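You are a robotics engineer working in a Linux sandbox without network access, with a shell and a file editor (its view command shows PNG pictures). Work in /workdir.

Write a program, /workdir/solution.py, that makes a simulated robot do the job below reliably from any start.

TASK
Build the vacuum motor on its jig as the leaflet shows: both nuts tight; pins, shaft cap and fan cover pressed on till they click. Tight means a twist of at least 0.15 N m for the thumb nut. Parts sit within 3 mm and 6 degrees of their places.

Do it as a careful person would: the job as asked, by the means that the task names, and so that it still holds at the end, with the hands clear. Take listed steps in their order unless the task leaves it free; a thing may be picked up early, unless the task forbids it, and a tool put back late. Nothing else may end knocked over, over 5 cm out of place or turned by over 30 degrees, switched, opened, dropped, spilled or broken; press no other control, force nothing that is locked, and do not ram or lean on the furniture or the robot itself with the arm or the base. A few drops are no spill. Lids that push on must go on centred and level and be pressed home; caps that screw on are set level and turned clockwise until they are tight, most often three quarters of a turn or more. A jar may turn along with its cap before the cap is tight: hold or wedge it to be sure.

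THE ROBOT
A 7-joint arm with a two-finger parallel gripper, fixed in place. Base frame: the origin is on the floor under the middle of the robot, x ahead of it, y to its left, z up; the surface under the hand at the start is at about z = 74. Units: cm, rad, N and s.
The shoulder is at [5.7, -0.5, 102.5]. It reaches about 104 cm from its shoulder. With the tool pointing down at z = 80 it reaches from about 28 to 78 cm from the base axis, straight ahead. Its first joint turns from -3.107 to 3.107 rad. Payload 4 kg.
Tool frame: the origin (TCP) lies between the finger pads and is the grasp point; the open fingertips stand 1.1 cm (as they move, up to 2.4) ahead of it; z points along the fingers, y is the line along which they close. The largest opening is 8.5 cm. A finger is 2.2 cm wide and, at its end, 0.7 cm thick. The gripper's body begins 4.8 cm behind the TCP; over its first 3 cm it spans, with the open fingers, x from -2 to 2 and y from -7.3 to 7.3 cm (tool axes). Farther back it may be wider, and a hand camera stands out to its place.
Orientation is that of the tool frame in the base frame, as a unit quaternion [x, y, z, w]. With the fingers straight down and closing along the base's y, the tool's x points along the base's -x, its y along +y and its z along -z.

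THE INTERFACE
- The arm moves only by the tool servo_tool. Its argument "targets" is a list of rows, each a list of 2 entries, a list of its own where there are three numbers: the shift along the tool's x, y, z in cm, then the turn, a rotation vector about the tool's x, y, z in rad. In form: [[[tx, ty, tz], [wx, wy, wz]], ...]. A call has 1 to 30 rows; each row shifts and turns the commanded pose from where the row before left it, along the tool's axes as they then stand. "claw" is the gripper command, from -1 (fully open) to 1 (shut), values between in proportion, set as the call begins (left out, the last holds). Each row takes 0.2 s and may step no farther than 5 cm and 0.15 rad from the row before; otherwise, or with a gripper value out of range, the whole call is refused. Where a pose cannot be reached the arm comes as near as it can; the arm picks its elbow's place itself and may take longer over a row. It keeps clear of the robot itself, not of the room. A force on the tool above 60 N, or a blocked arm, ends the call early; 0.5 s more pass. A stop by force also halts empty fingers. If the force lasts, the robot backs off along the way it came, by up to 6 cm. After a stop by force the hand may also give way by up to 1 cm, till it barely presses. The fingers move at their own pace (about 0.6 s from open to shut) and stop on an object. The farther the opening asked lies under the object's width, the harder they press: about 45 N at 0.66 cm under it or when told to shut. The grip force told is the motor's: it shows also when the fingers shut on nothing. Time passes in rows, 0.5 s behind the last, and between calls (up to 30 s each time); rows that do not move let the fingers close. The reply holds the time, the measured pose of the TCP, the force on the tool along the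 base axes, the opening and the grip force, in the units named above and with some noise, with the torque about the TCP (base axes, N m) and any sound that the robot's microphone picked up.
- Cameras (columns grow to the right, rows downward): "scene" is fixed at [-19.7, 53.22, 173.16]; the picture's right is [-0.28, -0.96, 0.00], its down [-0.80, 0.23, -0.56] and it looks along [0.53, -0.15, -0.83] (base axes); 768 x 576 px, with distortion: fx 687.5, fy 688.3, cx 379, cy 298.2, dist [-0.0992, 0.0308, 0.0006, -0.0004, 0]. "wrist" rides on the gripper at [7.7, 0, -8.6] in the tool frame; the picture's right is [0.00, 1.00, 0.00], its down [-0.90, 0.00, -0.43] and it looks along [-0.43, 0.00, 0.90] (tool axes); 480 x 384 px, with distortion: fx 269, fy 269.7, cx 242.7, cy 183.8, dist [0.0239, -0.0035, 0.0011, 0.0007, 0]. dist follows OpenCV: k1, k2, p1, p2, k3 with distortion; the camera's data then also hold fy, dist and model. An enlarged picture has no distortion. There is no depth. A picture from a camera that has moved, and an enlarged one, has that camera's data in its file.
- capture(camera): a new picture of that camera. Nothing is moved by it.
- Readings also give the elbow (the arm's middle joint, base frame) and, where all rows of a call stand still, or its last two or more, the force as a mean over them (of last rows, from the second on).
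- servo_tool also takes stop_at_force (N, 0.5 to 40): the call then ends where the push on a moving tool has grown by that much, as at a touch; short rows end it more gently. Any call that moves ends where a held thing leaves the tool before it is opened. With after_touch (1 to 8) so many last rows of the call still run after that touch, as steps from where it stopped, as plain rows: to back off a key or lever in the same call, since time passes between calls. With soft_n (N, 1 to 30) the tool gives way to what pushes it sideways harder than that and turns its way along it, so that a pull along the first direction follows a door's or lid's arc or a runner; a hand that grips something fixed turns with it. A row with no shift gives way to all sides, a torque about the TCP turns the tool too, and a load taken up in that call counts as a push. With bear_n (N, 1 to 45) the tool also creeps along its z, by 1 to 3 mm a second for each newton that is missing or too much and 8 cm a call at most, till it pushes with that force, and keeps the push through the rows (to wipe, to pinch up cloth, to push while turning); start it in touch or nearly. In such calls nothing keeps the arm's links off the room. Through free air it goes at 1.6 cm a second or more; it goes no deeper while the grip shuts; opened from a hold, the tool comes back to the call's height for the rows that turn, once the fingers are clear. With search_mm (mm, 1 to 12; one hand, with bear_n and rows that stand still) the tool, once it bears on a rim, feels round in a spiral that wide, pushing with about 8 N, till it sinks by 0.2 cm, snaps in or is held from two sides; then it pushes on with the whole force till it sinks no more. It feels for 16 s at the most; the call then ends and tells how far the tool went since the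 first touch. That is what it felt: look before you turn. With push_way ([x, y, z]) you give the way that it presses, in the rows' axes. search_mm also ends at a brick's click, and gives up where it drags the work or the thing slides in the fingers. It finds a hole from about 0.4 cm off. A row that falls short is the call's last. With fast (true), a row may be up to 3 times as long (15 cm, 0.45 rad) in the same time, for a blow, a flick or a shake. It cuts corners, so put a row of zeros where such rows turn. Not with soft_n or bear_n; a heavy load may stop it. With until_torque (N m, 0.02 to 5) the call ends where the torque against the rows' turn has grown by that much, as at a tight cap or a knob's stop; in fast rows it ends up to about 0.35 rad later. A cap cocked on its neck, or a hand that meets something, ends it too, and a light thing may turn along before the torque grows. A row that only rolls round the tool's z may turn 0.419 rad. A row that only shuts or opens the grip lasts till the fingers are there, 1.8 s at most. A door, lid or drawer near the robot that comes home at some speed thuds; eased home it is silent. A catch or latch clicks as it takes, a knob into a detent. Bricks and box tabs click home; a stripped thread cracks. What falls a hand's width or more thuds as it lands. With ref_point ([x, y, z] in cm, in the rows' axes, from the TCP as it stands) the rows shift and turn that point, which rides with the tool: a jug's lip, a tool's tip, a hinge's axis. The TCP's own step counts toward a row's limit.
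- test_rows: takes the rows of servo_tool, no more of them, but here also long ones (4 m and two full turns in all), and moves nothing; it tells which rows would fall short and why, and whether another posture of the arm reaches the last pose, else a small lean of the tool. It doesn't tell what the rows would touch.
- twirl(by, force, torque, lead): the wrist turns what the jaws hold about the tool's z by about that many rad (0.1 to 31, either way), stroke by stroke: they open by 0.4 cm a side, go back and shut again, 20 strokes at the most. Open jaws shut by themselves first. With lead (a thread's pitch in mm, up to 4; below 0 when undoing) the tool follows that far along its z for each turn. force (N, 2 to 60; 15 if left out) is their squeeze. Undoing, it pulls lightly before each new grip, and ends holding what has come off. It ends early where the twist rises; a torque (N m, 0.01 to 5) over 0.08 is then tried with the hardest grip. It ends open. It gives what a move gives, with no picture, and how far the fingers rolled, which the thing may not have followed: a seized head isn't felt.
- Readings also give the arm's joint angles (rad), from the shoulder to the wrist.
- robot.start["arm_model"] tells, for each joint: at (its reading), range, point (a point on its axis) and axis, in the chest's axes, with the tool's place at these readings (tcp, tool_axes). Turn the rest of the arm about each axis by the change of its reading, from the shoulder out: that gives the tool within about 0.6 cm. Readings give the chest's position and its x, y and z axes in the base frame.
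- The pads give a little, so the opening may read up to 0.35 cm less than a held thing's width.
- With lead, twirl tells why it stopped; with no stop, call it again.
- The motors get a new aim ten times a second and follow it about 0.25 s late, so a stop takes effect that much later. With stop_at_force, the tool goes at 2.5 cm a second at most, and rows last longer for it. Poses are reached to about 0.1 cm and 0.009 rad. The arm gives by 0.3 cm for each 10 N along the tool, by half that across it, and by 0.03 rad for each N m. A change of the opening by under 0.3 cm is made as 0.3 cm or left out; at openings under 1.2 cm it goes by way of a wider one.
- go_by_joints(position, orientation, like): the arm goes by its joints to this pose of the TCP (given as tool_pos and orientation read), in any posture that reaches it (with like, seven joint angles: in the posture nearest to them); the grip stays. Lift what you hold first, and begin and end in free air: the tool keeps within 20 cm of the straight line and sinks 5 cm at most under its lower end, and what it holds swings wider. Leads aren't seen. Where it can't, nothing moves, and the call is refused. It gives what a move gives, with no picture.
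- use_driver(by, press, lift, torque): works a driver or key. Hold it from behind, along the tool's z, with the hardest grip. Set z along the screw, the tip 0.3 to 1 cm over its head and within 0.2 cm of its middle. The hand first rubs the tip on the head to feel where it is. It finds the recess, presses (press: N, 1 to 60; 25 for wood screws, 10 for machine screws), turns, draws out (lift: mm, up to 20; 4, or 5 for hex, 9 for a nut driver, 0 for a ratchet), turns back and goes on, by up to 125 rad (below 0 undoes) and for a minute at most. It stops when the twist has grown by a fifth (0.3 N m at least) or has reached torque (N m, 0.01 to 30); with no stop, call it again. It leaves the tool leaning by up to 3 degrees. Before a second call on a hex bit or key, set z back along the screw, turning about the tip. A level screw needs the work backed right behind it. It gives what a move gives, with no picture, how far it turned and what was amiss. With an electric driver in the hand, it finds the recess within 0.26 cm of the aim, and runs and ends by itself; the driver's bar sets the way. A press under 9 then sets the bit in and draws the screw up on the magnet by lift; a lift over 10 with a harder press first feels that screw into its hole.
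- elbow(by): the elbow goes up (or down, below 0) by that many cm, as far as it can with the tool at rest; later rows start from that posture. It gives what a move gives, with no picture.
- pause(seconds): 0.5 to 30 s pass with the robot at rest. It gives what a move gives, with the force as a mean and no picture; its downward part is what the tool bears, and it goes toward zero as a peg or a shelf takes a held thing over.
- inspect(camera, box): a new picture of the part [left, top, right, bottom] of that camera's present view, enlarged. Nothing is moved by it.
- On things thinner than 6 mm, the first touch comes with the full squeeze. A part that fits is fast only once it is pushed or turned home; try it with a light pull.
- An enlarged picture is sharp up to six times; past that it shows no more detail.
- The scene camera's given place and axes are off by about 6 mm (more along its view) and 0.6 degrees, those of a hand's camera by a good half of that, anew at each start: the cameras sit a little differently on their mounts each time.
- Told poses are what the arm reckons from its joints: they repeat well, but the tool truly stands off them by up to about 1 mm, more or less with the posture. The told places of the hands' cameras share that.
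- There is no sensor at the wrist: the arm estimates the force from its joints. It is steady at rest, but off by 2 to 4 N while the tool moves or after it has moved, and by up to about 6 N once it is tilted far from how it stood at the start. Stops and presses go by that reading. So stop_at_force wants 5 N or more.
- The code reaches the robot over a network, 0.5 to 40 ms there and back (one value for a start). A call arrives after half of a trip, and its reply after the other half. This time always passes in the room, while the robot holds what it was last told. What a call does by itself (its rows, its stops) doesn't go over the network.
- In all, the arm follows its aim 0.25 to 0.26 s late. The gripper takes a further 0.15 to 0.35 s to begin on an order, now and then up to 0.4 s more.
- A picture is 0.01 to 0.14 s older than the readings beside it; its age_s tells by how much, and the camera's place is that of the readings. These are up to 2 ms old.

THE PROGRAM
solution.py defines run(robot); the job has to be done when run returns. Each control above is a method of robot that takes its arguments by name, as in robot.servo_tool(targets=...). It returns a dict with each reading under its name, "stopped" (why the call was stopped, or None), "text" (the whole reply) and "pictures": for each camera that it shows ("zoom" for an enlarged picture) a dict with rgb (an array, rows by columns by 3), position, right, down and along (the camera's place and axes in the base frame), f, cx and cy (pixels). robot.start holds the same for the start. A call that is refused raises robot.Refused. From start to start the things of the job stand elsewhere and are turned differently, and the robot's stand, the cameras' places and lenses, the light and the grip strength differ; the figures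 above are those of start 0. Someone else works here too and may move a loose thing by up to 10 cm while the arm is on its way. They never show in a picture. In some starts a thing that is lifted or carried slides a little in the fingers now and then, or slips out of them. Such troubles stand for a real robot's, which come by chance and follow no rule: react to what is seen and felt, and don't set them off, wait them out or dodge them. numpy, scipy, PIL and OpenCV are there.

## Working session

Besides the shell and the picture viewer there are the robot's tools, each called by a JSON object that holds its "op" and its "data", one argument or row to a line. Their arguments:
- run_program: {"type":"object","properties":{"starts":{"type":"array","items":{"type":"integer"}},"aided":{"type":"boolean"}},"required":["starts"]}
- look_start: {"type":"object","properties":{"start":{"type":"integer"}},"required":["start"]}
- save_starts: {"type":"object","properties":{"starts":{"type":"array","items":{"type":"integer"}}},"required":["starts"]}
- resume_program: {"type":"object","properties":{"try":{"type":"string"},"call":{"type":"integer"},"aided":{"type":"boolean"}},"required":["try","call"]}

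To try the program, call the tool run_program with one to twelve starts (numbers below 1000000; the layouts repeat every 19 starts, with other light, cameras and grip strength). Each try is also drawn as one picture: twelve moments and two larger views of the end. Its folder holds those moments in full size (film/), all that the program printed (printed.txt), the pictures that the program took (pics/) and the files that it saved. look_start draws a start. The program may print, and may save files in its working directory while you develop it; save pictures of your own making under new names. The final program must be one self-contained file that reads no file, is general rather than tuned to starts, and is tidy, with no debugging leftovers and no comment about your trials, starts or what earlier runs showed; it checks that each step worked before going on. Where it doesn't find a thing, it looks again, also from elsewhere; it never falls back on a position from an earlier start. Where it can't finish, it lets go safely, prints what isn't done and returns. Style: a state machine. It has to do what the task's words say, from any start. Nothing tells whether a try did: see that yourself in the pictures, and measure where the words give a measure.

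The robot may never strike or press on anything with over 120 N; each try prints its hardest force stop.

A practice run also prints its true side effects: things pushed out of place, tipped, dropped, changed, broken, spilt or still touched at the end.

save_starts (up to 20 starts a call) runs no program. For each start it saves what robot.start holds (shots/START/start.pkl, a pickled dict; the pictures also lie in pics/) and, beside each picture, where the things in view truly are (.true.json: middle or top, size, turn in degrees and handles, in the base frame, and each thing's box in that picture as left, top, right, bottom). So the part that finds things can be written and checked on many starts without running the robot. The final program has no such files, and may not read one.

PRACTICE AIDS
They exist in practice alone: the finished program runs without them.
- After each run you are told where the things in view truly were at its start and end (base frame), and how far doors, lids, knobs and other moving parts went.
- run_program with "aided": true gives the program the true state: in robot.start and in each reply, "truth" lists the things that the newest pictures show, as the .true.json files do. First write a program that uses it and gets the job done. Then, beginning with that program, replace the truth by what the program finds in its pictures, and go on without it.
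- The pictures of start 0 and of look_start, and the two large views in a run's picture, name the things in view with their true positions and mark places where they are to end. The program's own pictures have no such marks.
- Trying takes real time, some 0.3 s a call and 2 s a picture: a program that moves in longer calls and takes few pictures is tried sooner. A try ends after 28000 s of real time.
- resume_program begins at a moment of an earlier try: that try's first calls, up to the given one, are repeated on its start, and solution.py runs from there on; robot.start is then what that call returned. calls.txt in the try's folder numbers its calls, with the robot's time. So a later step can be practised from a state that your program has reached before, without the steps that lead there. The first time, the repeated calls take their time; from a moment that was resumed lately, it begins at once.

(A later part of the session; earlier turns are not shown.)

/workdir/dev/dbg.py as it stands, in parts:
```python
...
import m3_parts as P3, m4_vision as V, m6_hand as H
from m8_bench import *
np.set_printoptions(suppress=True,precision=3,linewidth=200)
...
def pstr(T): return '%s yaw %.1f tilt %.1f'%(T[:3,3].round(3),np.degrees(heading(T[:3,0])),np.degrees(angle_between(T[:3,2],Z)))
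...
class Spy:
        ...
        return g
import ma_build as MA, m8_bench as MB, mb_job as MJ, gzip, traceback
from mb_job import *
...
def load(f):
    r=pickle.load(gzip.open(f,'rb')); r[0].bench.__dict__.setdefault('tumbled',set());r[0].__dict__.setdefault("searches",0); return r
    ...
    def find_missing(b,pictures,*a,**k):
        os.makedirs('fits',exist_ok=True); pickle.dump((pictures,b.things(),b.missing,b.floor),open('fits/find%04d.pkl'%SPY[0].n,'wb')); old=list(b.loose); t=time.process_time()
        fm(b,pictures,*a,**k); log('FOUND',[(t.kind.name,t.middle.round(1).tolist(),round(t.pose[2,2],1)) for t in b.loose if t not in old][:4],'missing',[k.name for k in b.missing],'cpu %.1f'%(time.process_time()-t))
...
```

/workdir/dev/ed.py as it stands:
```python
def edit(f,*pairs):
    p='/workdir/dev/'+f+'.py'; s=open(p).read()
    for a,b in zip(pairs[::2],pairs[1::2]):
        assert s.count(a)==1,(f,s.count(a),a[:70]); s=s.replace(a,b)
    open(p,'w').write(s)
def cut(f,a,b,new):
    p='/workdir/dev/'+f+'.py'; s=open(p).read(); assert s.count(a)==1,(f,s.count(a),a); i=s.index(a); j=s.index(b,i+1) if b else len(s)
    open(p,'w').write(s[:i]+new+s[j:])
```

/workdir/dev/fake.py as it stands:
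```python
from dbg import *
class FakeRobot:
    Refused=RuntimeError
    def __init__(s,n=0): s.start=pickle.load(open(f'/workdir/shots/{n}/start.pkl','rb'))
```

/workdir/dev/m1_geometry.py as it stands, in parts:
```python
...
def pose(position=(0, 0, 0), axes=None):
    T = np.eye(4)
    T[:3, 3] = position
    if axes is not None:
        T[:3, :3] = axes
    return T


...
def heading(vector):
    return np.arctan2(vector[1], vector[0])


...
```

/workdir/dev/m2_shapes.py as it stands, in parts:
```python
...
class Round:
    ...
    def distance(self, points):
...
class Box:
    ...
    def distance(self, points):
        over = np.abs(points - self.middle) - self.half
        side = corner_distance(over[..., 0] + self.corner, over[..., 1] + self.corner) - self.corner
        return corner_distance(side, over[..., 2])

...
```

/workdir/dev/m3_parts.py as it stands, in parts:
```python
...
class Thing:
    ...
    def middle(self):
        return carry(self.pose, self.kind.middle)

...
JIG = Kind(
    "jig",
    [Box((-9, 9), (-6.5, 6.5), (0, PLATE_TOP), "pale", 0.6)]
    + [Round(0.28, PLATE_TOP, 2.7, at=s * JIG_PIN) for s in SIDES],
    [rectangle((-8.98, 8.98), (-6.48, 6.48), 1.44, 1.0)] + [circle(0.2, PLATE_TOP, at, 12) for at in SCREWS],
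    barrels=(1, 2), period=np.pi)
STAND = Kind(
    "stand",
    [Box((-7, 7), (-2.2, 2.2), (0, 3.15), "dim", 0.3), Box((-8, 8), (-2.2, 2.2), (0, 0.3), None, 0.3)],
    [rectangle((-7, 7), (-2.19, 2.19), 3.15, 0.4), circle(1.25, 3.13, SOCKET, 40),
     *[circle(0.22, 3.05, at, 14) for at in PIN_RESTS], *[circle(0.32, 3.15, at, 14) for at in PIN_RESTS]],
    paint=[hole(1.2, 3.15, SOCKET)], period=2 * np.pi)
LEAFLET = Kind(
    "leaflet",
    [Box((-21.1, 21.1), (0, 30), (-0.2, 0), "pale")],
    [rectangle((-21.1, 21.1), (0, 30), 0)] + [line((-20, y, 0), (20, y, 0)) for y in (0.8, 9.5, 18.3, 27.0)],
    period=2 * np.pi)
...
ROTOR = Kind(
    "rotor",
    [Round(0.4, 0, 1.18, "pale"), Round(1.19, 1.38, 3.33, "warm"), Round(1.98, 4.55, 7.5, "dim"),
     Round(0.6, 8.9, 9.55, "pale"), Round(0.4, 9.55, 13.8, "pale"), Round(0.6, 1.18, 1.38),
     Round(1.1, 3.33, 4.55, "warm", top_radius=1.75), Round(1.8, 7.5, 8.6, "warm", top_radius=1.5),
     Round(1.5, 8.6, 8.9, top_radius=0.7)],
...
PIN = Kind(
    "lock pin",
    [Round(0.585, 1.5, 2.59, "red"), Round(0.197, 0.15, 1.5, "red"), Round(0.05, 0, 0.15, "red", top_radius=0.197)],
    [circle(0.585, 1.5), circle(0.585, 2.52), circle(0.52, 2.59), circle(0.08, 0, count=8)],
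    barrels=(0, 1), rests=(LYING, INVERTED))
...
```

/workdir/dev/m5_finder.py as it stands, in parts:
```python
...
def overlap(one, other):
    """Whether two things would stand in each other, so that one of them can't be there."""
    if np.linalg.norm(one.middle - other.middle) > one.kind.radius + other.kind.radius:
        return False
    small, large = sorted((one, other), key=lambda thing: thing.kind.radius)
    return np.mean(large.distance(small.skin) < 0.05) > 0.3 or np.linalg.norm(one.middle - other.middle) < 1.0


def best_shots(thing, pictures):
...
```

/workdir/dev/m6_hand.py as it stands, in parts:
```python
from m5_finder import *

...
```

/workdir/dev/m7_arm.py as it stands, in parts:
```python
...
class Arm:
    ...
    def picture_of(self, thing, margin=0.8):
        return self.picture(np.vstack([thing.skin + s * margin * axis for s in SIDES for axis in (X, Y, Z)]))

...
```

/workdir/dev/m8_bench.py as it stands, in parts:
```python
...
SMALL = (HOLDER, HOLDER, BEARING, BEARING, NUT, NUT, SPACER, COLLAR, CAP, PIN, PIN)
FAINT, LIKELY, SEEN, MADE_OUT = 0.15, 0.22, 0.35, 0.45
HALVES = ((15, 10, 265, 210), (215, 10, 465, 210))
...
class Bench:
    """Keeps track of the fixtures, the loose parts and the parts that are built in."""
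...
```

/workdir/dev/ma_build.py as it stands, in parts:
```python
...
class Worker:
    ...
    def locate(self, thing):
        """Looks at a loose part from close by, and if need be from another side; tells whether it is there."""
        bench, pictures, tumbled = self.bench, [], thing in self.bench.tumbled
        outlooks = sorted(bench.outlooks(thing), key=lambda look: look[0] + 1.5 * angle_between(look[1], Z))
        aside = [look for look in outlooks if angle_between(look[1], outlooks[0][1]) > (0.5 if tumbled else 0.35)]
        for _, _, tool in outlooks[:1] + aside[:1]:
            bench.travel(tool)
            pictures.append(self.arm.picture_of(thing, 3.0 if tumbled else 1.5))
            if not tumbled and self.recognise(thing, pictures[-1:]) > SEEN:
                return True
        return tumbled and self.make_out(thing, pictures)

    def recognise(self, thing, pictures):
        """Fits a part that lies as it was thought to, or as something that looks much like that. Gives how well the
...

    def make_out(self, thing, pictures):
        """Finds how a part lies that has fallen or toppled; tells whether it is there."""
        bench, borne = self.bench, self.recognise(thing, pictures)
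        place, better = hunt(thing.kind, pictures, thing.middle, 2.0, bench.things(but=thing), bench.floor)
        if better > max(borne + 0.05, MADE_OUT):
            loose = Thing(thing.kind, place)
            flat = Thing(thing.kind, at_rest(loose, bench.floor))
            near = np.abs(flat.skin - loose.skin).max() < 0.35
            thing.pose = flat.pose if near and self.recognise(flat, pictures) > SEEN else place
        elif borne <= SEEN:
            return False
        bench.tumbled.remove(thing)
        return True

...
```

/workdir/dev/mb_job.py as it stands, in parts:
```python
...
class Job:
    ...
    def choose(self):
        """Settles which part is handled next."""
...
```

```bash
cd /workdir/dev; cat > _e.py <<'E'
from ed import *
edit('m5_finder','''    small, large = sorted((one, other), key=lambda thing: thing.kind.radius)
    return np.mean(large.distance(small.skin) < 0.05) > 0.3 or np.linalg.norm(one.middle - other.middle) < 1.0
''','''    small, large = sorted((one, other), key=lambda thing: thing.kind.radius)
    nested = np.linalg.norm(one.middle - other.middle) < 1.0 and (large.kind is not JIG or small.kind is JIG)
    return nested or np.mean(large.distance(small.skin) < 0.05) > 0.3
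''')
edit('m8_bench','FAINT, LIKELY, SEEN, MADE_OUT = 0.15, 0.22, 0.35, 0.45','FAINT, LIKELY, SEEN, MADE_OUT, PLAIN = 0.15, 0.22, 0.35, 0.45, 0.55')
edit('ma_build','''        """Looks at a loose part from close by, and if need be from another side; tells whether it is there."""
''','''        """Looks at a loose part from close by, and from another side too unless it plainly lies as it was thought to;
        tells whether it is there."""
''',
'''> (0.5 if tumbled else 0.35)]
''','''> 0.5]
''',
'''            pictures.append(self.arm.picture_of(thing, 3.0 if tumbled else 1.5))
            if not tumbled and self.recognise(thing, pictures[-1:]) > SEEN:
                return True
        return tumbled and self.make_out(thing, pictures)
''','''            pictures.append(self.arm.picture_of(thing, 3.0 if tumbled or pictures else 1.5))
            if not tumbled and self.recognise(thing, pictures[-1:]) > (SEEN if thing.kind is ROTOR else PLAIN):
                return True
        return self.make_out(thing, pictures, MADE_OUT if tumbled else PLAIN)
''',
'''    def make_out(self, thing, pictures):
        """Finds how a part lies that has fallen or toppled; tells whether it is there."""
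''','''    def make_out(self, thing, pictures, least):
        """Finds how a part lies that may have fallen or toppled; tells whether it is there. An unforeseen pose has to be
        borne out better than least."""
''',
'max(borne + 0.05, MADE_OUT)','max(borne + 0.05, least)',
'bench.tumbled.remove(thing)','bench.tumbled.discard(thing)')
E
./py _e.py; cat > _t.py <<'E'
import dbg,pickle,time,glob
from dbg import *
from fake import *
for f in ['/workdir/runs/048_start104/fits/find0046.pkl']:
    pictures,things,missing,floor=pickle.load(open(f,'rb'))
    b=Bench(None); b.floor=floor
    for t in things:
        if t.kind is JIG: b.jig=t
        elif t.kind is STAND: b.stand=t
        elif t.kind is LEAFLET: b.leaflet=t
    t0=time.time(); b.find_missing(pictures)
    print('jig',pstr(b.jig.pose),[k.name for k in b.missing],time.time()-t0)
    for t in b.loose: print(t.kind.name,t.middle.round(1),round(np.degrees(heading(t.pose[:3,2]))) if t.kind is PIN else '',round(b.merits.get(t,0),2))
E
./py _t.py
```

```text
jig [49.887 31.241 73.889] yaw 135.3 tilt 0.1 [] 51.69409918785095
fan bracket [28.1 60.8 75.3]  0
impeller [43.8 47.7 74.9]  0
fan cover [89.1 10.2 76.6]  0
end frame [26.5 37.3 79.7]  0
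stator [14.5 50.  76.2]  0
rotor [53.7 17.2 75.9]  0
inlet seal [69.3 22.7 74.3]  0
brush holder [41.7 24.9 74.6]  1.05
thumb nut [63.7 -2.5 74.7]  1.04
bearing [35.9 31.8 74.3]  1.0
thumb nut [67.2 -7.8 74.7]  1.0
brush holder [56.6 11.8 74.6]  0.89
bearing [56.5  2.  74.3]  0.85
spacer [61.7 44.7 74.4]  0.75
shaft cap [43.1 15.1 74.6]  0.72
collar [82.7 31.4 74.3]  0.65
lock pin [50.4 30.9 76. ] 115 0.55
lock pin [61.1 35.4 74.5] -75 0.52
```

```bash
cd /workdir/dev; nproc; free -g | head -2; cat > _t.py <<'E'
import dbg,pickle,time,glob,sys,os,gzip
from dbg import *
for d in sys.argv[1:]:
    f=sorted(glob.glob(d+'/fits/find*.pkl'))[0]
    pictures,things,missing,floor=pickle.load(open(f,'rb'))
    b=Bench(None); b.floor=floor
    for t in things:
        if t.kind is JIG: b.jig=t
        elif t.kind is STAND: b.stand=t
        elif t.kind is LEAFLET: b.leaflet=t
    t0=time.time(); b.find_missing(pictures)
    job,_,_=dbg.load(sorted(glob.glob(d+'/states/*choose.pkl'))[0])
    diff=[(t.kind.name,t.middle.round(1).tolist()) for t in b.loose if min([np.linalg.norm(t.middle-o.middle) for o in job.bench.loose if o.kind is t.kind]+[9])>0.5]
    print(d[-12:],'missing',[k.name for k in b.missing],'diff',diff,'%.0f'%(time.time()-t0),flush=True)
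E
ls -d ../runs/046_* ../runs/040_* | xargs -P 4 -n 1 ./py _t.py
```

```text
2
               total        used        free      shared  buff/cache   available
Mem:               3           0           3           0           0           3
/040_start50 missing [] diff [] 70
/040_start47 missing [] diff [('lock pin', [50.3, 31.2, 76.1])] 76
/040_start46 missing [] diff [] 79
/040_start56 missing [] diff [] 93
/040_start63 missing [] diff [] 74
/040_start64 missing [] diff [] 73
046_start105 missing [] diff [] 69
046_start100 missing [] diff [] 92
/046_start97 missing [] diff [] 67
/046_start95 missing [] diff [] 81
/046_start98 missing [] diff [] 66
/046_start99 missing [] diff [] 69
```

```bash
cd /workdir/dev; (timeout 500 ./py dry.py 3 > /tmp/dry3.txt 2>&1 &) ; cat m1_geometry.py m7_arm.py m6_hand.py
```

```text
"""Builds the vacuum motor on its jig, step by step as the leaflet shows.

Units are cm, rad and N. A pose is a 4 x 4 matrix; unless a name says otherwise it is in the base frame.
"""
from copy import copy
from functools import cached_property, lru_cache
from heapq import heappop, heappush
from itertools import count as counter, product

import cv2
import numpy as np
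from scipy import ndimage
from scipy.spatial.transform import Rotation

X, Y, Z = np.eye(3)


class Trouble(Exception):
    """A step did not go as it should; it may be tried again."""


# ---------------------------------------------------------------- poses

def turn(vector):
    return cv2.Rodrigues(np.asarray(vector, float))[0]


def pose(position=(0, 0, 0), axes=None):
    T = np.eye(4)
    T[:3, 3] = position
    if axes is not None:
        T[:3, :3] = axes
    return T


def shift(x=0.0, y=0.0, z=0.0):
    return pose((x, y, z))


def spin(axis, angle):
    return pose(axes=turn(np.asarray(axis, float) * angle))


def inverse(T):
    return pose(-T[:3, :3].T @ T[:3, 3], T[:3, :3].T)


def carry(T, points):
    return np.asarray(points, float) @ T[:3, :3].T + T[:3, 3]


def nudge(step):
    """The pose made of a shift (the first three numbers) and a rotation vector (the last three)."""
    return pose(step[:3], turn(step[3:]))


def step_of(T):
    return np.concatenate([T[:3, 3], Rotation.from_matrix(T[:3, :3]).as_rotvec()])


def unit(vector):
    return np.asarray(vector, float) / max(np.linalg.norm(vector), 1e-9)


def wrap(angle, period=2 * np.pi):
    return (angle + period / 2) % period - period / 2


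def heading(vector):
    return np.arctan2(vector[1], vector[0])


def level(angle):
    return np.array([np.cos(angle), np.sin(angle), 0.0])


def between(a, b):
    """The least rotation that takes direction a to direction b."""
    axis = np.cross(a, b)
    return turn(unit(axis) * np.arctan2(np.linalg.norm(axis), np.dot(a, b)))


def angle_between(a, b):
    return np.arctan2(np.linalg.norm(np.cross(a, b)), np.dot(a, b))


def apart(A, B):
    return np.linalg.norm(A[:3, 3] - B[:3, 3])


def offsets(place, goal, way):
    """How far a pose is from the goal along the goal's way and across it, and by how much it is tilted."""
    off = inverse(goal) @ place
    height = off[:3, 3] @ way
    return height, np.linalg.norm(off[:3, 3] - height * way), angle_between(off[:3, 2], Z)


def hand_axes(yaw, pitch=0.0):
    """Fingers down with the camera toward yaw, then pitched so that they point toward the camera's side."""
    x = level(yaw)
    return np.column_stack([x, np.cross(-Z, x), -Z]) @ turn(Y * pitch)
from m6_hand import *


# ---------------------------------------------------------------- the robot

STILL = [[0.0, 0.0, 0.0], [0.0, 0.0, 0.0]]


class Dropped(Trouble):
    """What the fingers held is no longer between them."""


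class Arm:
    """Moves the tool and takes pictures with the hand's camera."""

    def __init__(self, robot):
        self.robot = robot
        self.lens = robot.start["pictures"]["wrist"]
        self.drift = np.zeros(6)
        self.mounts, self.mount_error = [], np.eye(4)
        self.held, self.held_width, self.clicks, self.fell_short = None, 0.0, 0, False
        self.pose = self.aim = self.reply = None
        self.note(robot.start)
        self.mount = inverse(self.told) @ eye_of(self.lens)

    def note(self, reply, doubt=1.0):
        """Takes in a reply. The pose that the motors aim at is reckoned from the rows; doubt tells how far that
        reckoning gives way to the measured pose, which the joints' friction scatters."""
        before = self.pose
        self.clicks += reply is not self.reply and reply.get("heard") in ("snap", "click")
        self.fell_short = "out of reach" in reply.get("text", "")
        self.reply, self.opening, self.joints = reply, reply["opening"], np.array(reply["joint angles"])
        self.told = pose(reply["tool_pos"], Rotation.from_quat(reply["orientation"]).as_matrix())
        self.pose = pose(self.told[:3, 3] + self.drift[:3], turn(self.drift[3:]) @ self.told[:3, :3])
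        off = step_of(inverse(self.aim) @ self.pose) if doubt < 1 else None
        near = doubt < 1 and np.linalg.norm(off[:3]) < 0.3 and np.linalg.norm(off[3:]) < 0.025
        self.aim = self.aim @ nudge(doubt * off) if near else self.pose
        if self.held:
            self.held.pose = self.pose @ inverse(before) @ self.held.pose
            if self.opening < self.held_width - min(0.6, 0.55 * self.held_width):
                name, self.held = self.held.kind.name, None
                raise Dropped(f"the {name} left the fingers")
        return reply

    def run(self, path, rest=1, **options):
        """Goes through the poses, and tells why it stopped short of the last one, if it did."""
        path = path + path[-1:] * rest
        for first in range(0, len(path), 30):
            part = path[first:first + 30]
            steps = [step_of(inverse(a) @ b) for a, b in zip([self.aim] + part, part)]
            reply = self.robot.servo_tool(targets=[[step[:3].tolist(), step[3:].tolist()] for step in steps], **options)
            self.aim = part[-1]
            if self.note(reply, 1.0 if reply["stopped"] else 0.3)["stopped"] or self.fell_short:
                return reply["stopped"] or "out of reach"
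        return None

    def move(self, goal, within=0.4, pace=4.0, **options):
        """Goes straight to the goal, and again where it ends too far off."""
        for _ in range(3):
            stopped = self.run(straight_path(self.aim, goal, pace), **options)
            if stopped or apart(self.pose, goal) < within:
                return stopped
        return None

    def swing(self, path, joints):
        """Goes to the path's end by the joints, into that posture; where that is refused, along the path by rows."""
        goal = path[-1]
        axes = Rotation.from_matrix(turn(-self.drift[3:]) @ goal[:3, :3]).as_quat()
        try:
            reply = self.robot.go_by_joints(position=(goal[:3, 3] - self.drift[:3]).tolist(), orientation=axes.tolist(),
                                            like=joints.tolist())
        except self.robot.Refused:
            return self.run(rows_through([self.aim] + path))
        self.aim = goal
        return self.note(reply, 1.0 if reply["stopped"] else 0.3)["stopped"]

    def feel(self, way, force, pace=0.5):
        """Goes along way (a shift in the base frame) till the push has grown by force; tells whether it did."""
        return bool(self.run(straight_path(self.aim, pose(way) @ self.aim, pace), stop_at_force=force))

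    def creep(self, way, pace=0.1):
        """Moves the motors' aim by way (a shift in the base frame), whether the tool can follow or not."""
        count = int(np.ceil(np.linalg.norm(way) / pace - 0.01))
        row = [(self.pose[:3, :3].T @ way / count).tolist(), STILL[1]]
        return self.note(self.robot.servo_tool(targets=[row] * count))

    def bear(self, way, force, seconds, **options):
        """Pushes along the direction way with that force."""
        way = (self.pose[:3, :3].T @ way).tolist()
        rows = [STILL] * int(seconds / 0.2)
        return self.note(self.robot.servo_tool(targets=rows, bear_n=force, push_way=way, **options))

    def open_to(self, opening):
        self.held = None
        self.note(self.robot.servo_tool(targets=[STILL], claw=float(np.clip(1 - 2 * opening / WIDEST, -1, 1))), 0.0)

    def rise(self, height):
        return self.move(raised(self.aim, height), within=1.0)

    def picture(self, points=None, box=(0, 0, 480, 384)):
        """A picture, enlarged round the points or to the box."""
        if points is not None:
            seen = carry(inverse(self.pose @ self.mount @ self.mount_error), points)
            pixels = [self.lens["cx"], self.lens["cy"]] + self.lens["f"] * seen[:, :2] / np.maximum(seen[:, 2:], 1)
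            size = np.array(self.lens["rgb"].shape[1::-1])
            low, high = np.clip(pixels.min(0), 0, size), np.clip(pixels.max(0), 0, size)
            half = size * np.clip(((high - low) / size).max(), 1 / 6, 1) / 2
            middle = np.clip((low + high) / 2, half, size - half)
            box = np.concatenate([middle - half, middle + half])
        data = self.robot.inspect(camera="wrist", box=[int(round(edge)) for edge in box])["pictures"]["zoom"]
        eye = eye_of(data)
        if self.mounts is not None:
            self.mounts.append(step_of(inverse(self.told @ self.mount) @ eye))
        tool = eye @ inverse(self.mount)
        self.drift = np.concatenate([tool[:3, 3] - self.told[:3, 3], step_of(tool @ inverse(self.told))[3:]])
        self.note(self.reply, 0.0)
        return Picture(data, eye @ self.mount_error, hand_at(self.pose, self.opening))

    def overview(self):
        """A picture from the fixed camera."""
        height, width = self.robot.start["pictures"]["scene"]["rgb"].shape[:2]
        data = self.robot.inspect(camera="scene", box=[0, 0, width, height])["pictures"]["zoom"]
        return Picture(data, eye_of(data))

    def picture_of(self, thing, margin=0.8):
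        return self.picture(np.vstack([thing.skin + s * margin * axis for s in SIDES for axis in (X, Y, Z)]))

    def settle_mount(self, pictures):
        """Fixes the camera's told place on the tool as the mean of those seen, and measures by pictures of the open
        fingers how its true place differs."""
        self.mount, self.mounts = self.mount @ nudge(np.mean(self.mounts, axis=0)), None
        fingers, about = Thing(OPEN_FINGERS, np.eye(4)), pose(BETWEEN_PADS, self.mount[:3, :3])
        for picture in pictures:
            picture.eye, picture.hand = self.mount, None
        for spread in ((0.4, 0.4, 0.4, 0, 0, 0.01), (0.1, 0.1, 0.2, 0, 0, 0.01)):
            fingers.pose, _ = fit(fingers, pictures, spread, about=about)
        self.mount_error = inverse(fingers.pose @ self.mount) @ self.mount

    def view_pose(self, point, distance, yaw, slant):
        """The tool's pose that shows the point in the free upper half of the picture.

        The camera is on the hand's side toward yaw and looks that way, slant from straight down."""
        ray = turn(Y * 0.2) @ self.mount[:3, 2]
        axes = hand_axes(yaw, slant + angle_between(ray, Z))
        return pose(point - axes @ (self.mount[:3, 3] + distance * ray), axes)
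from m5_finder import *


# ---------------------------------------------------------------- the hand's shape and the arm's reach

SHOULDER = np.array([6.0, 0.0, 102.5])
UPPER_ARM, FOREARM, WRIST = 42.1, 31.4, 30.95
WIDEST = 8.52
PAD = 1.1


def tip_of(opening):
    """How far the fingertips stand ahead of the TCP."""
    return np.sqrt(5.715 ** 2 - (opening / 2 - 0.49) ** 2) - 3.28


def tip_corners(opening):
    return np.array([(x, s * (opening / 2 + y), tip_of(opening)) for x in (-PAD, PAD) for y in (0, 0.7) for s in SIDES])


def hand_at(tool, opening):
    return Thing(hand_kind(round(float(opening), 1)), tool)


@lru_cache(None)
def hand_kind(opening):
    """The gripper in the tool frame; what lies farther from the fingertips has more of a margin round it."""
    gap, tip = opening / 2, tip_of(opening)
    finger = [(PAD, gap, gap + 0.7, tip - 3.75, tip), (0.7, gap, gap + 1.35, tip - 3.9, tip - 0.62),
              (1.4, gap, gap + 3.0, tip - 6.1, tip - 3.8), (1.5, gap + 1.5, 7.1, -9.0, tip - 4.6),
              (2.0, 0.6 * gap, 5.5, -6.0, tip - 5.95)]
    solids = [Box((-x, x), (s * y0, s * y1), (z0, z1)) for x, y0, y1, z0, z1 in finger for s in SIDES]
    solids += [Box((-2.0, 2.0), (-5.5, 5.5), (-10.2, -4.8)),
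               Box((-5.9, 0), (-2.1, 2.1), (-12.5, -7.9)), Box((6.0, 10.5), (-2.8, 2.8), (-14.0, -7.7)),
               Box((0, 8.4), (-5.0, 5.0), (-17.2, -13.2)), Round(4.1, -14, -10.0), Round(5.2, -36, -14)]
    return Kind("hand", solids, [np.zeros((0, 6))])


OPEN_FINGERS = Kind(
    "open fingers",
    [Box((-1.05, 1.05), (s * 4.33, s * 4.9), (-2.65, 1.0)) for s in SIDES],
    [line((x, s * y, 0.35), (x, s * y, z), 16)
     for x, y, z in ((PAD, 4.95, -2.45), (PAD, 4.42, -2.45), (-PAD, 4.28, -2.25)) for s in SIDES]
    + [line((-0.5, s * 4.28, 1.05), (0.5, s * 4.28, 1.05), 8) for s in SIDES]
    + [line((PAD, s * 4.53, -2.7), (PAD, s * 4.93, -2.7), 8) for s in SIDES])
BETWEEN_PADS = np.array([0.0, 0.0, -0.5])


def tool_at(joints):
    """The tool's pose at these joint angles, to within a cm or so."""
    upper = turn(Z * joints[0]) @ turn(Y * joints[1])
    fore = upper @ turn(-Z * joints[2]) @ turn(Y * joints[3])
    axes = fore @ turn(-Z * joints[4]) @ turn(Y * joints[5]) @ turn(Z * (np.pi - joints[6]))
    return pose(SHOULDER + UPPER_ARM * upper[:, 2] + FOREARM * fore[:, 2] + WRIST * axes[:, 2], axes)


def joints_for(tool, like=np.zeros(7)):
    """The joint angles for the pose with the elbow up, and with the wrist turned the way nearest to like."""
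    way = wrist_of(tool) - SHOULDER
    length = np.linalg.norm(way)
    raised = np.arccos(np.clip((UPPER_ARM ** 2 + length ** 2 - FOREARM ** 2) / (2 * UPPER_ARM * length), -1, 1))
    folded = np.arccos(np.clip((length ** 2 - UPPER_ARM ** 2 - FOREARM ** 2) / (2 * UPPER_ARM * FOREARM), -1, 1))
    bearing, leaning = heading(way), np.arccos(way[2] / length) - raised
    x, _, z = tool[:3, :3].T @ turn(Z * bearing) @ turn(Y * (leaning + folded))
    swing = like[4] + wrap(-heading(z) - like[4], np.pi)
    bend = np.arctan2(z @ level(-swing), z[2])
    roll = like[6] + wrap(np.pi - heading(x @ turn(-Z * swing) @ turn(Y * bend)) - like[6])
    return np.array([bearing, leaning, 0.0, folded, swing, bend, roll])


def wrist_of(tool):
    return tool[:3, 3] - WRIST * tool[:3, 2]


def slack(joints):
    """How near the arm is to a limit of its joints; below 0 it is beyond one."""
    return min(joints[3] - 0.32, 2.38 - joints[3], 1.9 - abs(joints[5]), 2.7 - abs(joints[6]))


def raised(tool, height):
    """The pose that much higher, drawn toward the robot and leant outward as far as the arm's joints ask."""
    tool = shift(z=height) @ tool
    for _ in range(12):
        way = wrist_of(tool) - SHOULDER
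        over = np.linalg.norm(way[:2]) - np.sqrt(72.6 ** 2 - way[2] ** 2)
        tool = pose(-max(over, 0.0) * level(heading(way))) @ tool
        if joints_for(tool)[5] < 1.92:
            break
        tool = pose(tool[:3, 3], turn(0.05 * np.cross(level(heading(way)), Z)) @ tool[:3, :3])
    return tool


def gap_between(one, others, most):
    """The least distance between one thing and the others, or most where it is more than that."""
    skin = one.skin
    for other in others:
        if one.distance(other.middle) < other.kind.radius + most:
            near = skin[np.linalg.norm(skin - other.middle, axis=1) < other.kind.radius + most]
            if len(near):
                most = min(most, other.distance(near).min())
            if most > 0 and other.kind.radius < 10:
                most = min(most, one.distance(other.skin).min())
            if most <= 0:
                break
    return most


def clearance(tool, opening, things, floor, most=0.5):
    """How far hand and forearm keep from the things; below 0 where they touch them or the floor."""
    hand, (bearing, leaning) = hand_at(tool, opening), joints_for(tool)[:2]
    if hand.skin[:, 2].min() < floor - 0.03:
        return -1.0
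    elbow = SHOULDER + UPPER_ARM * (np.sin(leaning) * level(bearing) + np.cos(leaning) * Z)
    forearm = np.linspace(wrist_of(tool), elbow, 9)
    for thing in things:
        if thing.middle[2] + thing.kind.radius > forearm[:, 2].min() - 7:
            most = min(most, thing.distance(forearm).min() - 6.0)
    return gap_between(hand, things, most)


def joint_path(start, first, goal, last):
    """Poses and joint angles from start to goal, a row apart, as the joints turn evenly from first to last."""
    misses = [step_of(inverse(tool_at(joints)) @ tool) for tool, joints in ((start, first), (goal, last))]
    rough = [tool_at(joints) for joints in np.linspace(first, last, 7)]
    rows = max(max(np.linalg.norm(step[:3]) / 4.7, np.linalg.norm(step[3:]) / 0.143)
               for step in (step_of(inverse(a) @ b) for a, b in zip(rough, rough[1:])))
    count = 2 + int(6 * rows)
    angles = np.linspace(first, last, count)
    return [tool_at(joints) @ nudge(miss) for joints, miss in zip(angles, np.linspace(*misses, count))], angles


def straight_path(start, goal, pace=4.0, turn_pace=0.13):
    """Poses on the straight line from start to goal, no more than a row apart."""
    step = step_of(inverse(start) @ goal)
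    count = 1 + int(max(np.linalg.norm(step[:3]) / pace, np.linalg.norm(step[3:]) / turn_pace))
    return [start @ nudge(step * k / count) for k in range(1, count + 1)]


def rows_through(poses):
    return [row for a, b in zip(poses, poses[1:]) if not np.allclose(a, b, atol=0.005)
            for row in straight_path(a, b, 4.95, 0.149)] or poses[-1:]
```

```bash
cd /workdir/dev; cat m9_plan.py; sed -n 80,220p m3_parts.py
```

```text
from m8_bench import *


# ---------------------------------------------------------------- how each part can be held

class Grip:
    """A way to hold a part. The pads close along y of frame and touch the patch that xs and zs span in it.

    lowest: how far down the upright part the fingertips may reach where it is built in; None for a grip that only
    serves to move it. flat: the pads meet faces that lie one way only, not a cylinder round the part's axis.
    hub: the part is wider farther down, so that lowest holds wherever it is put.
    play: how far the part may hang askew between the pads.
    """

    def __init__(self, width, xs, zs, lowest=None, frame=UPRIGHT, flat=False, hub=False, play=0.01):
        self.width, self.lowest, self.frame, self.flat, self.hub = width, lowest, frame, flat, hub
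        self.play = np.array([0, 0, 0, play, 0, 0])
        self.patch = np.array([(x, 0, z) for x in np.unique(np.linspace(*xs, 5)) for z in np.linspace(*zs, 7)])


ENDWISE, CROSSWISE = spin(X, np.pi / 2), spin(Z, np.pi / 2)
GRIPS = {
    FRAME: [Grip(2.08, (3.3, 5.4), (1.8, 4.1), 1.0, flat=True, hub=True)],
    BEARING: [Grip(2.47, (0, 0), (0.05, 0.75), 0.05)],
    STATOR: [Grip(5.8, (-1.5, 1.5), (1.3, 3.7), 1.0, CROSSWISE, flat=True), Grip(6.45, (0, 0), (3.85, 4.55), flat=True)],
    ROTOR: [Grip(0.8, (0, 0), (11.8, 13.7), 11.0), Grip(3.96, (0, 0), (4.7, 7.4), 3.7)],
    HOLDER: [Grip(2.0, (1.3, 2.3), (0.1, 1.3), 1.05, flat=True), Grip(1.4, (-1.2, -0.4), (0.1, 1.3), flat=True),
             Grip(1.4, (-2.6, -1.8), (0.1, 1.3), flat=True),
             Grip(5.8, (-0.5, 0.5), (0.3, 1.1), None, shift(-0.5) @ CROSSWISE, flat=True)],
    PIN: [Grip(1.17, (0, 0), (1.7, 2.55), 1.62), Grip(1.17, (0, 0), (1.6, 2.55), 0.85),
          Grip(2.6, (0, 0), (-0.1, 0.1), None, shift(z=1.3) @ ENDWISE)],
    BRACKET: [Grip(3.54, (0, 0), (2.2, 2.9), 2.25, hub=True)],
    NUT: [Grip(2.14, (0, 0), (0.9, 1.6), 1.1)],
    SPACER: [Grip(1.7, (0, 0), (0.1, 0.9), 0.2)],
    IMPELLER: [Grip(3.56, (0, 0), (1.2, 2.05), 1.2, hub=True)],
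    COLLAR: [Grip(1.48, (0, 0), (0.3, 0.85), 0.45, hub=True), Grip(2.38, (0, 0), (0.0, 0.17))],
    CAP: [Grip(1.4, (0, 0), (0.8, 1.8), 0.7), Grip(2.0, (-0.4, 0.4), (-0.4, 0.4), None, shift(z=1.0) @ ENDWISE)],
    COVER: [Grip(4.34, (0, 0), (4.5, 5.4), 4.45, hub=True)],
    SEAL: [Grip(0.92, (0, 0), (0.1, 0.9), 0.5, shift(y=2.42), play=0.08)],
}


class Target:
    """Where a part is to go next. goals are pairs of a pose and its cost; way is the side from which the part comes,
    in its own axes. entry: how far from the goal it meets what takes it, 0 on the mat. release: how far from the goal
    the fingers let it go. caught: from how near the goal it stays where it is if they let it go early.
    step: the leaflet's step, if the part is built in there. gap: how far the goals lie over the mat."""

    def __init__(self, goals, grips, way=Z, entry=0.0, release=0.0, caught=0.0, step=None, gap=0.0):
        self.goals, self.grips, self.way, self.step, self.gap = goals, grips, way, step, gap
        self.entry, self.release, self.caught = entry, release, caught


class Grasp:
    """A grip with the tool's pose on the part; the fingers come to it by spare wider than the part."""

    def __init__(self, grip, tool, cost, spare=1.0):
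        self.grip, self.tool, self.cost = grip, tool, cost
        self.opening = min(grip.width + spare, WIDEST)
        self.let_go = max(grip.width + 0.5, 1.3)


class Move:
    """A part's way from where it lies to one of a target's goals."""

    def __init__(self, thing, grasp, target, goal, cost):
        self.thing, self.grasp, self.target, self.goal, self.cost = thing, grasp, target, goal, cost
        self.origin, self.sighted = thing.pose, np.eye(4)


def turns_of(period, step=np.pi / 12):
    """The turns about z by multiples of the period, or in small steps all round where there is none."""
    return [spin(Z, angle) for angle in np.arange(0, 2 * np.pi - 0.01, period or step)]


def pad_seats(grip, frame, axes, limits, cramped):
    """Where the TCP goes so that the pads bear best on the patch, and how well they do (0 to 1); with cramped, the
    best for each of several shifts to the side.

    Each limit is a direction and the least level along it that the fingertips may reach."""
    patch, tip = carry(frame, grip.patch), tip_of(grip.width)
    middle = patch.mean(0)
    flat = (patch - middle) @ axes
    x, depth = (grid.ravel() for grid in np.meshgrid(np.arange(-1.5, 1.51, 0.05), np.arange(-0.4, 2.0, 0.05)))
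    offsets = np.column_stack([x, np.zeros_like(x), tip - depth])
    corners = np.vstack([tip_corners(grip.width), tip_corners(min(grip.width + 1.0, WIDEST))])
    allowed = np.ones(len(x), bool)
    for way, least in limits:
        allowed &= middle @ way + (corners @ axes.T @ way).min() - offsets @ axes.T @ way >= least
    x, depth, offsets = x[allowed], depth[allowed], offsets[allowed]
    within = np.minimum(PAD - np.abs(x[:, None] + flat[:, 0]), depth[:, None] - flat[:, 2])
    bite = np.sqrt(np.clip(within / 0.6, 0, 1)).mean(1)
    merit = bite - 0.02 * np.abs(x) - 0.01 * depth
    for aim in (-1.0, -0.75, -0.5, 0.0, 0.5, 0.75, 1.0) if cramped else (None,):
        if len(merit):
            best = np.argmax(merit - np.abs(x - aim) * 10 if cramped else merit)
            if bite[best] > 0.12:
                yield middle - axes @ offsets[best], bite[best]


def awkwardness(tool):
    """A cost for the hand's tilt and for a strained posture; endless where the arm can't be there."""
    tilt = np.arccos(np.clip(-tool[2, 2], -1, 1))
    if tilt > 1.35:
        return np.inf
    joints = joints_for(tool)
    strain = 0.08 * joints[6] ** 2 + 0.5 * max(0.4 - joints[5], 0) + 2 * max(joints[3] - 2.1, joints[5] - 1.45, 0)
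    return tilt ** 2 + strain if slack(joints) >= 0 else np.inf


def grip_axes(thing, target):
    """The grips of the target, each with its frame on the thing, the hand's axes and a cost."""
    axis = thing.pose[:3, :3] @ target.way
    for grip in target.grips:
        rolls = (0.0, -0.25, 0.25) if grip.flat and not target.entry else (0.0,)
        for own_turn in turns_of(thing.kind.period * grip.flat):
            frame = thing.pose @ own_turn @ grip.frame
            slope = abs(frame[2, 1])
            pitches = np.radians(np.arange(0, 360, 15)) if slope < 0.55 else ()
            for roll, pitch, flip in product(rolls, pitches, (0.0, np.pi) if grip.flat else (0.0,)):
                axes = frame[:3, :3] @ turn(Y * pitch) @ turn(Z * flip) @ turn(X * roll)
                if -axes[2, 2] > 0.22 and axes[:, 2] @ axis < 0.01:
                    yield grip, frame, axes, 12 * abs(roll) + 1.5 * slope + 0.5 * (grip.lowest is None)


def grasps_of(thing, target, cramped=False):
    """All the ways to take the thing where it lies that also let it be put at the target; with cramped, also those
    that hold it off the pads' middle or come to it with less to spare."""
    floor, axis = thing.skin[:, 2].min(), thing.pose[:3, :3] @ target.way
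    for grip, frame, axes, cost in grip_axes(thing, target):
        lowest = grip.lowest if target.entry or grip.hub else (thing.kind.skin @ target.way).min() + 0.1 - target.gap
        limits = [(Z, floor + 0.08), (axis, thing.pose[:3, 3] @ axis + lowest)]
        for place, bite in pad_seats(grip, frame, axes, limits, cramped):
            for spare in (1.0, 0.5) if cramped else (1.0,):
                yield Grasp(grip, inverse(thing.pose) @ pose(place, axes), cost + 0.8 * (1 - bite) + 1 - spare, spare)


class Planner:
    """Weighs the ways to move one thing among the others."""

    def __init__(self, bench, thing, others):
        self.bench, self.thing, self.others, self.known = bench, thing, others, {}

    def strain(self, tool):
        """A cost for the arm's posture, and for a pose at which something has gone wrong before."""
        key = tuple(np.round(tool[:3].ravel(), 1) + 0.0)
            self.known[key] = awkwardness(tool) + sum(0.4 + 1.5 * (np.abs(old - tool)[:3, :3].max() < 0.45)
                                                      for old in self.bench.shunned if apart(old, tool) < 3)

    def crowding(self, tool, grip, opening, steps, things):
        """A cost for coming near things at that pose and on the way to it."""
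        key = (grip, opening, len(things), *np.round(tool[:3].ravel(), 1) + 0.0)
            gap = clearance(tool, grip.width, self.others, self.bench.floor, 0.4)
            for step in steps:
                if gap > 0.06:
                    gap = min(gap, clearance(pose(step) @ tool, opening, things, self.bench.floor, 0.4))
            self.known[key] = 3 * (0.4 - gap) if gap > 0.06 else np.inf

    def taking(self, grasp):
        return self.crowding(self.thing.pose @ grasp.tool, grasp.grip, grasp.opening, [0 * Z, 1.5 * Z, 4 * Z],
                             self.others + [self.thing])

    def putting(self, grasp, target, goal):
        back = goal[:3, :3] @ target.way * (target.entry - target.release + 1.0)
        return self.crowding(goal @ pose(target.way * target.release) @ grasp.tool, grasp.grip, grasp.let_go,
                             [0 * Z, back / 2, back, 4 * Z], self.others)

    def best(self, target, held=None, cramped=False):
        """The best move to the target, or None; held is the grasp where the fingers have the thing already.

        The costs are added up stage by stage, always for the choice that is cheapest so far."""
        least = min((cost for _, cost in target.goals), default=np.inf)
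        short, queue, tickets = pose(target.way * target.release), [], counter()

        def offer(cost, stage, grasp, goal=None):
            if np.isfinite(cost):
                heappush(queue, (cost, next(tickets), stage, grasp, goal))

        if held:
            offer(least, "goals", held)
        for grasp in () if held else grasps_of(self.thing, target, cramped):
            offer(least + grasp.cost + self.strain(self.thing.pose @ grasp.tool), "taking", grasp)
        while queue:
            cost, _, stage, grasp, goal = heappop(queue)
            if stage == "taking":
                offer(cost + self.taking(grasp), "goals", grasp)
            elif stage == "goals":
                for goal, more in target.goals:
                    offer(cost - least + more + self.strain(goal @ short @ grasp.tool), "putting", grasp, goal)
            elif stage == "putting":
                offer(cost + self.putting(grasp, target, goal), "done", grasp, goal)
            else:
                return Move(self.thing, grasp, target, goal, cost)
        return None

    def hardship(self, cramped=False):
        """The cost of the easiest way to pick the thing up."""
        thing, least = self.thing, np.inf
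        grasps = grasps_of(thing, Target([], GRIPS[thing.kind], thing.pose[2, :3]), cramped)
        costs = [(grasp.cost + self.strain(thing.pose @ grasp.tool), grasp) for grasp in grasps]
        for cost, grasp in sorted(costs, key=lambda pair: pair[0]):
            if cost < least:
                least = min(least, cost + self.taking(grasp))
        return least

    def stuck(self):
        return np.isinf(self.hardship()) and np.isinf(self.hardship(cramped=True))

    def halt(self, target, spots=4):
        """The best move of the thing, as it lies, to a free place from which it can go on to the target, or None;
        and the cost of going on from there."""
        thing, known = self.thing, {}
        if self.stuck():
            return None, np.inf

        def onward(goal):
            axis = goal[:3, 2] if thing.kind.period == 0 else goal[:3, :2].ravel()
            key = (*np.round(carry(goal, thing.kind.middle)), *np.round(axis, 1) + 0.0)
            if key not in known:
                move = Planner(self.bench, Thing(thing.kind, goal), self.others).best(target)
                known[key] = move.cost if move else np.inf
            return known[key]

        rest = at_rest(thing, self.bench.floor)
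        settles = rest[2, :3] @ thing.pose[2, :3] > 0.8 or thing.kind in (ROTOR, PIN)
        halt = on_the_mat(self.bench, thing, rest if settles else thing.pose, spots=spots)
        halt.goals = [(goal, cost + 2 * min(onward(goal), 8.0)) for goal, cost in halt.goals]
        move = self.best(halt) or self.best(halt, cramped=True)
        return move, onward(move.goal) if move else np.inf


def free_spots(bench, thing, most):
    """Places on the mat, handy to the arm and with room round them, other than where the thing lies."""
    cells = CELLS[::3, ::3].reshape(-1, 3)
    reach = np.linalg.norm((cells - SHOULDER)[:, :2], axis=1)
    size = np.linalg.norm((thing.skin - thing.middle)[:, :2], axis=1).max()
    edge = ndimage.distance_transform_edt(bench.table)[::3, ::3].ravel() * MAP_CELL - size
    usable = (reach > 40) & (reach < 70) & (edge > 3) & (np.linalg.norm(cells - thing.middle, axis=1) > 5)
    usable &= np.abs(heading((cells - SHOULDER).T)) < FARTHEST_LEFT
    cells, reach, room = cells[usable], reach[usable], edge[usable]
    for other in bench.things(but=thing):
        room = np.minimum(room, np.min([other.distance(cells + Z * z) for z in (0.5, 1.7, 5.0)], axis=0) - size)
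    costs = (0.25 * np.maximum(6 - room, 0) + ((reach - 54) / 16) ** 2
             + 0.1 * np.maximum(20 + size - np.linalg.norm(cells - bench.jig.middle, axis=1), 0)
             + np.linalg.norm(cells - thing.middle, axis=1) / 100)
    spots = []
    for k in np.argsort(costs):
        if room[k] > 1.2 and all(np.linalg.norm(cells[k] - spot) > 6 for spot, _ in spots):
            spots.append((np.append(cells[k, :2], bench.floor), costs[k]))
        if len(spots) == most:
            break
    return spots


def on_the_mat(bench, thing, rest, gap=0.0, spots=4):
    """The target of putting the thing down somewhere free, to lie as in the pose rest; a gap under it leaves the
    fingertips room."""
    rest = shift(z=gap) @ thing.kind.settled(pose(axes=rest[:3, :3]))
    goals = [(pose(spot) @ yaw @ rest, cost) for spot, cost in free_spots(bench, thing, spots)
             for yaw in turns_of(0.0, np.pi / 6)]
    return Target(goals, GRIPS[thing.kind], rest[2, :3], gap=gap)
JIG_PIN = np.array([3.1, -2.9])
ROD = np.array([0.0, 3.5])
PIN_HOLE = np.array([4.7, 0.0])
SCREWS = [(a * 7.8, b * 5.3) for a in (-1, 1) for b in (-1, 1)]
VENTS = [4.7 * level(a)[:2] for a in np.radians([-45, -15, 15, 45])]
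SOCKET = np.array([4.71, 0.0])
PIN_RESTS = [(-5.6, 0.0), (-1.2, 0.0)]
SIDES = (-1, 1)

JIG = Kind(
    "jig",
    [Box((-9, 9), (-6.5, 6.5), (0, PLATE_TOP), "pale", 0.6)]
    + [Round(0.28, PLATE_TOP, 2.7, at=s * JIG_PIN) for s in SIDES],
    [rectangle((-8.98, 8.98), (-6.48, 6.48), 1.44, 1.0)] + [circle(0.2, PLATE_TOP, at, 12) for at in SCREWS],
    barrels=(1, 2), period=np.pi)

STAND = Kind(
    "stand",
    [Box((-7, 7), (-2.2, 2.2), (0, 3.15), "dim", 0.3), Box((-8, 8), (-2.2, 2.2), (0, 0.3), None, 0.3)],
    [rectangle((-7, 7), (-2.19, 2.19), 3.15, 0.4), circle(1.25, 3.13, SOCKET, 40),
     *[circle(0.22, 3.05, at, 14) for at in PIN_RESTS], *[circle(0.32, 3.15, at, 14) for at in PIN_RESTS]],
    paint=[hole(1.2, 3.15, SOCKET)], period=2 * np.pi)

LEAFLET = Kind(
    "leaflet",
    [Box((-21.1, 21.1), (0, 30), (-0.2, 0), "pale")],
    [rectangle((-21.1, 21.1), (0, 30), 0)] + [line((-20, y, 0), (20, y, 0)) for y in (0.8, 9.5, 18.3, 27.0)],
    period=2 * np.pi)
LEAFLET_TILT = spin(X, np.radians(60))

FRAME = Kind(
    "end frame",
    [Round(0.24, 5.2, 11.6, at=s * ROD) for s in SIDES] + [Round(0.5, 0.6, 5.2, at=s * ROD) for s in SIDES]
    + [Box((s * 2.2, s * 5.5), (-1.04, 1.04), (0, 4.16), "dim") for s in SIDES]
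    + [Box((-5.68, 5.68), (-4.58, 4.58), (0, 0.6), "dim", 2.9), Round(1.75, 0, 1.52, "dim", bore=1.32)],
    [both_ways([line((-2.7, 4.58, 0.6), (2.7, 4.58, 0.6), 12), circle(0.313, 0.6, JIG_PIN),
                circle(2.95, 0.6, (2.7, 1.6), 10, (0.1, 1.6)), circle(2.95, 0.6, (-2.7, 1.6), 10, (1.7, 3.2)),
                circle(0.675, 0.6, (2.9, 2.7)), rectangle((2.21, 5.51), (-1.04, 1.04), 4.16),
                circle(0.23, 4.16, PIN_HOLE, 12), circle(0.5, 5.2, ROD, 12), circle(0.145, 11.7, ROD, 8)]),
     circle(1.757, 1.52), circle(1.327, 1.52)],
    barrels=(0, 1, 2, 3), period=np.pi, most_tilt=2.0)

BEARING = Kind(
    "bearing",
    [Round(1.235, 0, 0.8, "pale", bore=0.41)],
    [circle(radius, z, count=32) for radius, z in ((1.075, 0.81), (0.656, 0.81), (0.417, 0.72), (1.235, 0.76))],
    paint=[Round(1.075, -0.01, 0.81, "red", bore=0.656), Round(0.4, 0.1, 0.7, "dark")],
    most_tilt=EITHER_WAY_UP, underside=[circle(1.235, 0.04, count=32)])

STATOR = Kind(
    "stator",
    [Box((-2.9, 2.9), (-4.15, 4.15), (0.8, 3.76), "dim", 1.7), Round(2.9, 0, 4.6, bore=2.2, at=(0, 0))],
    [both_ways([line((2.9, -2.3, 3.77), (2.9, 2.3, 3.77), 14), line((-1, 4.15, 3.77), (1, 4.15, 3.77), 8),
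                circle(1.7, 3.77, (1.2, 2.45), 8, (0.2, 1.4)), circle(1.7, 3.77, (-1.2, 2.45), 8, (1.75, 2.95)),
                circle(0.286, 3.73, ROD), circle(2.15, 3.73, count=10, arc=(-0.4, 0.4))])],
    paint=[Round(2.1, 3.7, 3.8, "dark")]
    + [Round(0.35, 4.0, 4.62, "warm", at=s * 2.58 * level(a)[:2]) for s in SIDES for a in np.linspace(0.8, 2.34, 9)],
    period=np.pi, most_tilt=EITHER_WAY_UP,
    underside=[both_ways([line((2.9, -2.3, 0.8), (2.9, 2.3, 0.8), 14), line((-1, 4.15, 0.8), (1, 4.15, 0.8), 8),
                          circle(1.7, 0.8, (1.2, 2.45), 8, (0.2, 1.4)), circle(1.7, 0.8, (-1.2, 2.45), 8, (1.75, 2.95))])])

ROTOR = Kind(
    "rotor",
    [Round(0.4, 0, 1.18, "pale"), Round(1.19, 1.38, 3.33, "warm"), Round(1.98, 4.55, 7.5, "dim"),
     Round(0.6, 8.9, 9.55, "pale"), Round(0.4, 9.55, 13.8, "pale"), Round(0.6, 1.18, 1.38),
     Round(1.1, 3.33, 4.55, "warm", top_radius=1.75), Round(1.8, 7.5, 8.6, "warm", top_radius=1.5),
     Round(1.5, 8.6, 8.9, top_radius=0.7)],
    [circle(0.36, 0, count=14), circle(1.19, 1.42), circle(1.19, 3.33), circle(1.98, 4.55), circle(1.98, 7.5),
     circle(0.6, 9.55, count=14), circle(0.36, 13.83, count=14)],
    barrels=(0, 1, 2, 3, 4), rests=(LYING,))

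HOLDER = Kind(
    "brush holder",
    [Box((-2.7, 0.93), (-0.7, 0.7), (0, 1.4), "warm"), Box((0.93, 2.39), (-1, 1), (0, 1.37), "dark", 0.15),
     Box((-3.41, -2.7), (-0.5, 0.5), (0.2, 1.2), "dim")],
    [rectangle((-2.7, 0.935), (-0.7, 0.7), 1.41, 0.1), rectangle((0.935, 2.39), (-0.995, 0.995), 1.37, 0.2),
     rectangle((-3.41, -2.7), (-0.5, 0.5), 1.2, 0.1), circle(0.267, 1.38)],
    paint=[hole(0.3, 1.4)], period=2 * np.pi, most_tilt=EITHER_WAY_UP,
    underside=[rectangle((-2.7, 0.935), (-0.7, 0.7), 0, 0.1), rectangle((0.935, 2.39), (-0.995, 0.995), 0, 0.2)])

PIN = Kind(
    "lock pin",
    [Round(0.585, 1.5, 2.59, "red"), Round(0.197, 0.15, 1.5, "red"), Round(0.05, 0, 0.15, "red", top_radius=0.197)],
    [circle(0.585, 1.5), circle(0.585, 2.52), circle(0.52, 2.59), circle(0.08, 0, count=8)],
    barrels=(0, 1), rests=(LYING, INVERTED))

BRACKET = Kind(
    "fan bracket",
    [Round(6.39, 1.59, 1.78, "dim"), Round(5.91, 1.78, 2.08, "dim", bore=0.69),
     Round(1.77, 2.08, 2.94, "dim", bore=1.32), Box((-2.9, 2.9), (-4.2, 4.2), (0, 1.59), None, 1.7)],
    [circle(6.395, 1.78), circle(1.773, 2.95), circle(1.322, 2.9), circle(0.69, 2.3),
     both_ways([circle(0.272, 2.09, ROD, 14)] + [circle(0.371, 2.09, at, 12) for at in VENTS])],
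    paint=[hole(0.65, 2.3)] + [Round(0.37, 2.0, 2.1, "hole", at=s * at) for s in SIDES for at in VENTS],
    period=np.pi, most_tilt=1.2)

NUT = Kind(
    "thumb nut",
    [Round(1.07, 0.8, 1.65, "warm", bore=0.27), Round(0.61, 0, 0.8, "warm", bore=0.27)],
    [circle(1.072, 1.64, count=32), circle(0.273, 1.64), circle(0.613, 0)],
    paint=[Round(0.27, 0.05, 1.6, "dark")], barrels=(0, 1), rests=(UPRIGHT, LYING, LEANING, INVERTED),
    underside=[circle(1.072, 0.8, count=32), circle(0.273, 0)])

SPACER = Kind(
    "spacer",
    [Round(0.85, 0, 0.95, "warm", bore=0.42)],
    [circle(0.85, 0.94, count=32), circle(0.425, 0.93), circle(0.85, 0.05)],
    paint=[Round(0.42, 0.1, 0.9, "dark")], barrels=(0,), rests=(UPRIGHT, LYING), most_tilt=EITHER_WAY_UP)

IMPELLER = Kind(
    "impeller",
    [Round(5.49, 0, 1.0, "pale", bore=1.53), Round(1.78, 1.0, 2.11, bore=1.53), Round(1.53, 0, 0.25, bore=0.42)],
    [circle(5.49, 1.01), circle(1.533, 2.11, count=40), circle(1.78, 2.11), circle(0.42, 0.22)],
    paint=[hole(0.42, 0.25)], most_tilt=1.2)

COLLAR = Kind(
    "collar",
    [Round(0.74, 0.17, 0.87, "pale", bore=0.42), Round(1.19, 0, 0.17, "pale", bore=0.42)],
    [circle(1.194, 0.16, count=32), circle(0.428, 0.86), circle(0.73, 0.86)],
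    paint=[Round(0.42, 0.1, 0.8, "dark")], barrels=(0,), rests=(UPRIGHT, spin(Y, 2.14), INVERTED),
    underside=[circle(0.428, 0), circle(1.194, 0, count=32)])

CAP = Kind(
    "shaft cap",
    [Round(0.7, 0, 1.8, "warm"), Round(0.7, 1.8, 2.0, "warm", top_radius=0.51)],
    [circle(0.698, 0), circle(0.42, 0), circle(0.51, 2.0), circle(0.698, 1.8)],
    barrels=(0,), rests=(LYING, UPRIGHT))

COVER = Kind(
    "fan cover",
    [Round(6.29, 0, 3.5, bore=2.0), Round(6.13, 3.5, 3.8, bore=2.0),
     Round(6.1, 3.8, 4.25, "pale", bore=2.0, top_radius=2.3), Round(2.17, 4.2, 5.47, bore=1.98)],
    [circle(6.135, 3.83), circle(1.985, 5.5, count=48)],
    paint=[hole(1.6, 5.0)], most_tilt=1.2)

SEAL = Kind(
    "inlet seal",
    [Round(2.89, 0.05, 0.92, "blue", bore=2.24)],
    [circle(2.894, 0.9), circle(2.242, 0.9), circle(2.894, 0.12), circle(2.242, 0.12)],
    most_tilt=EITHER_WAY_UP)
```

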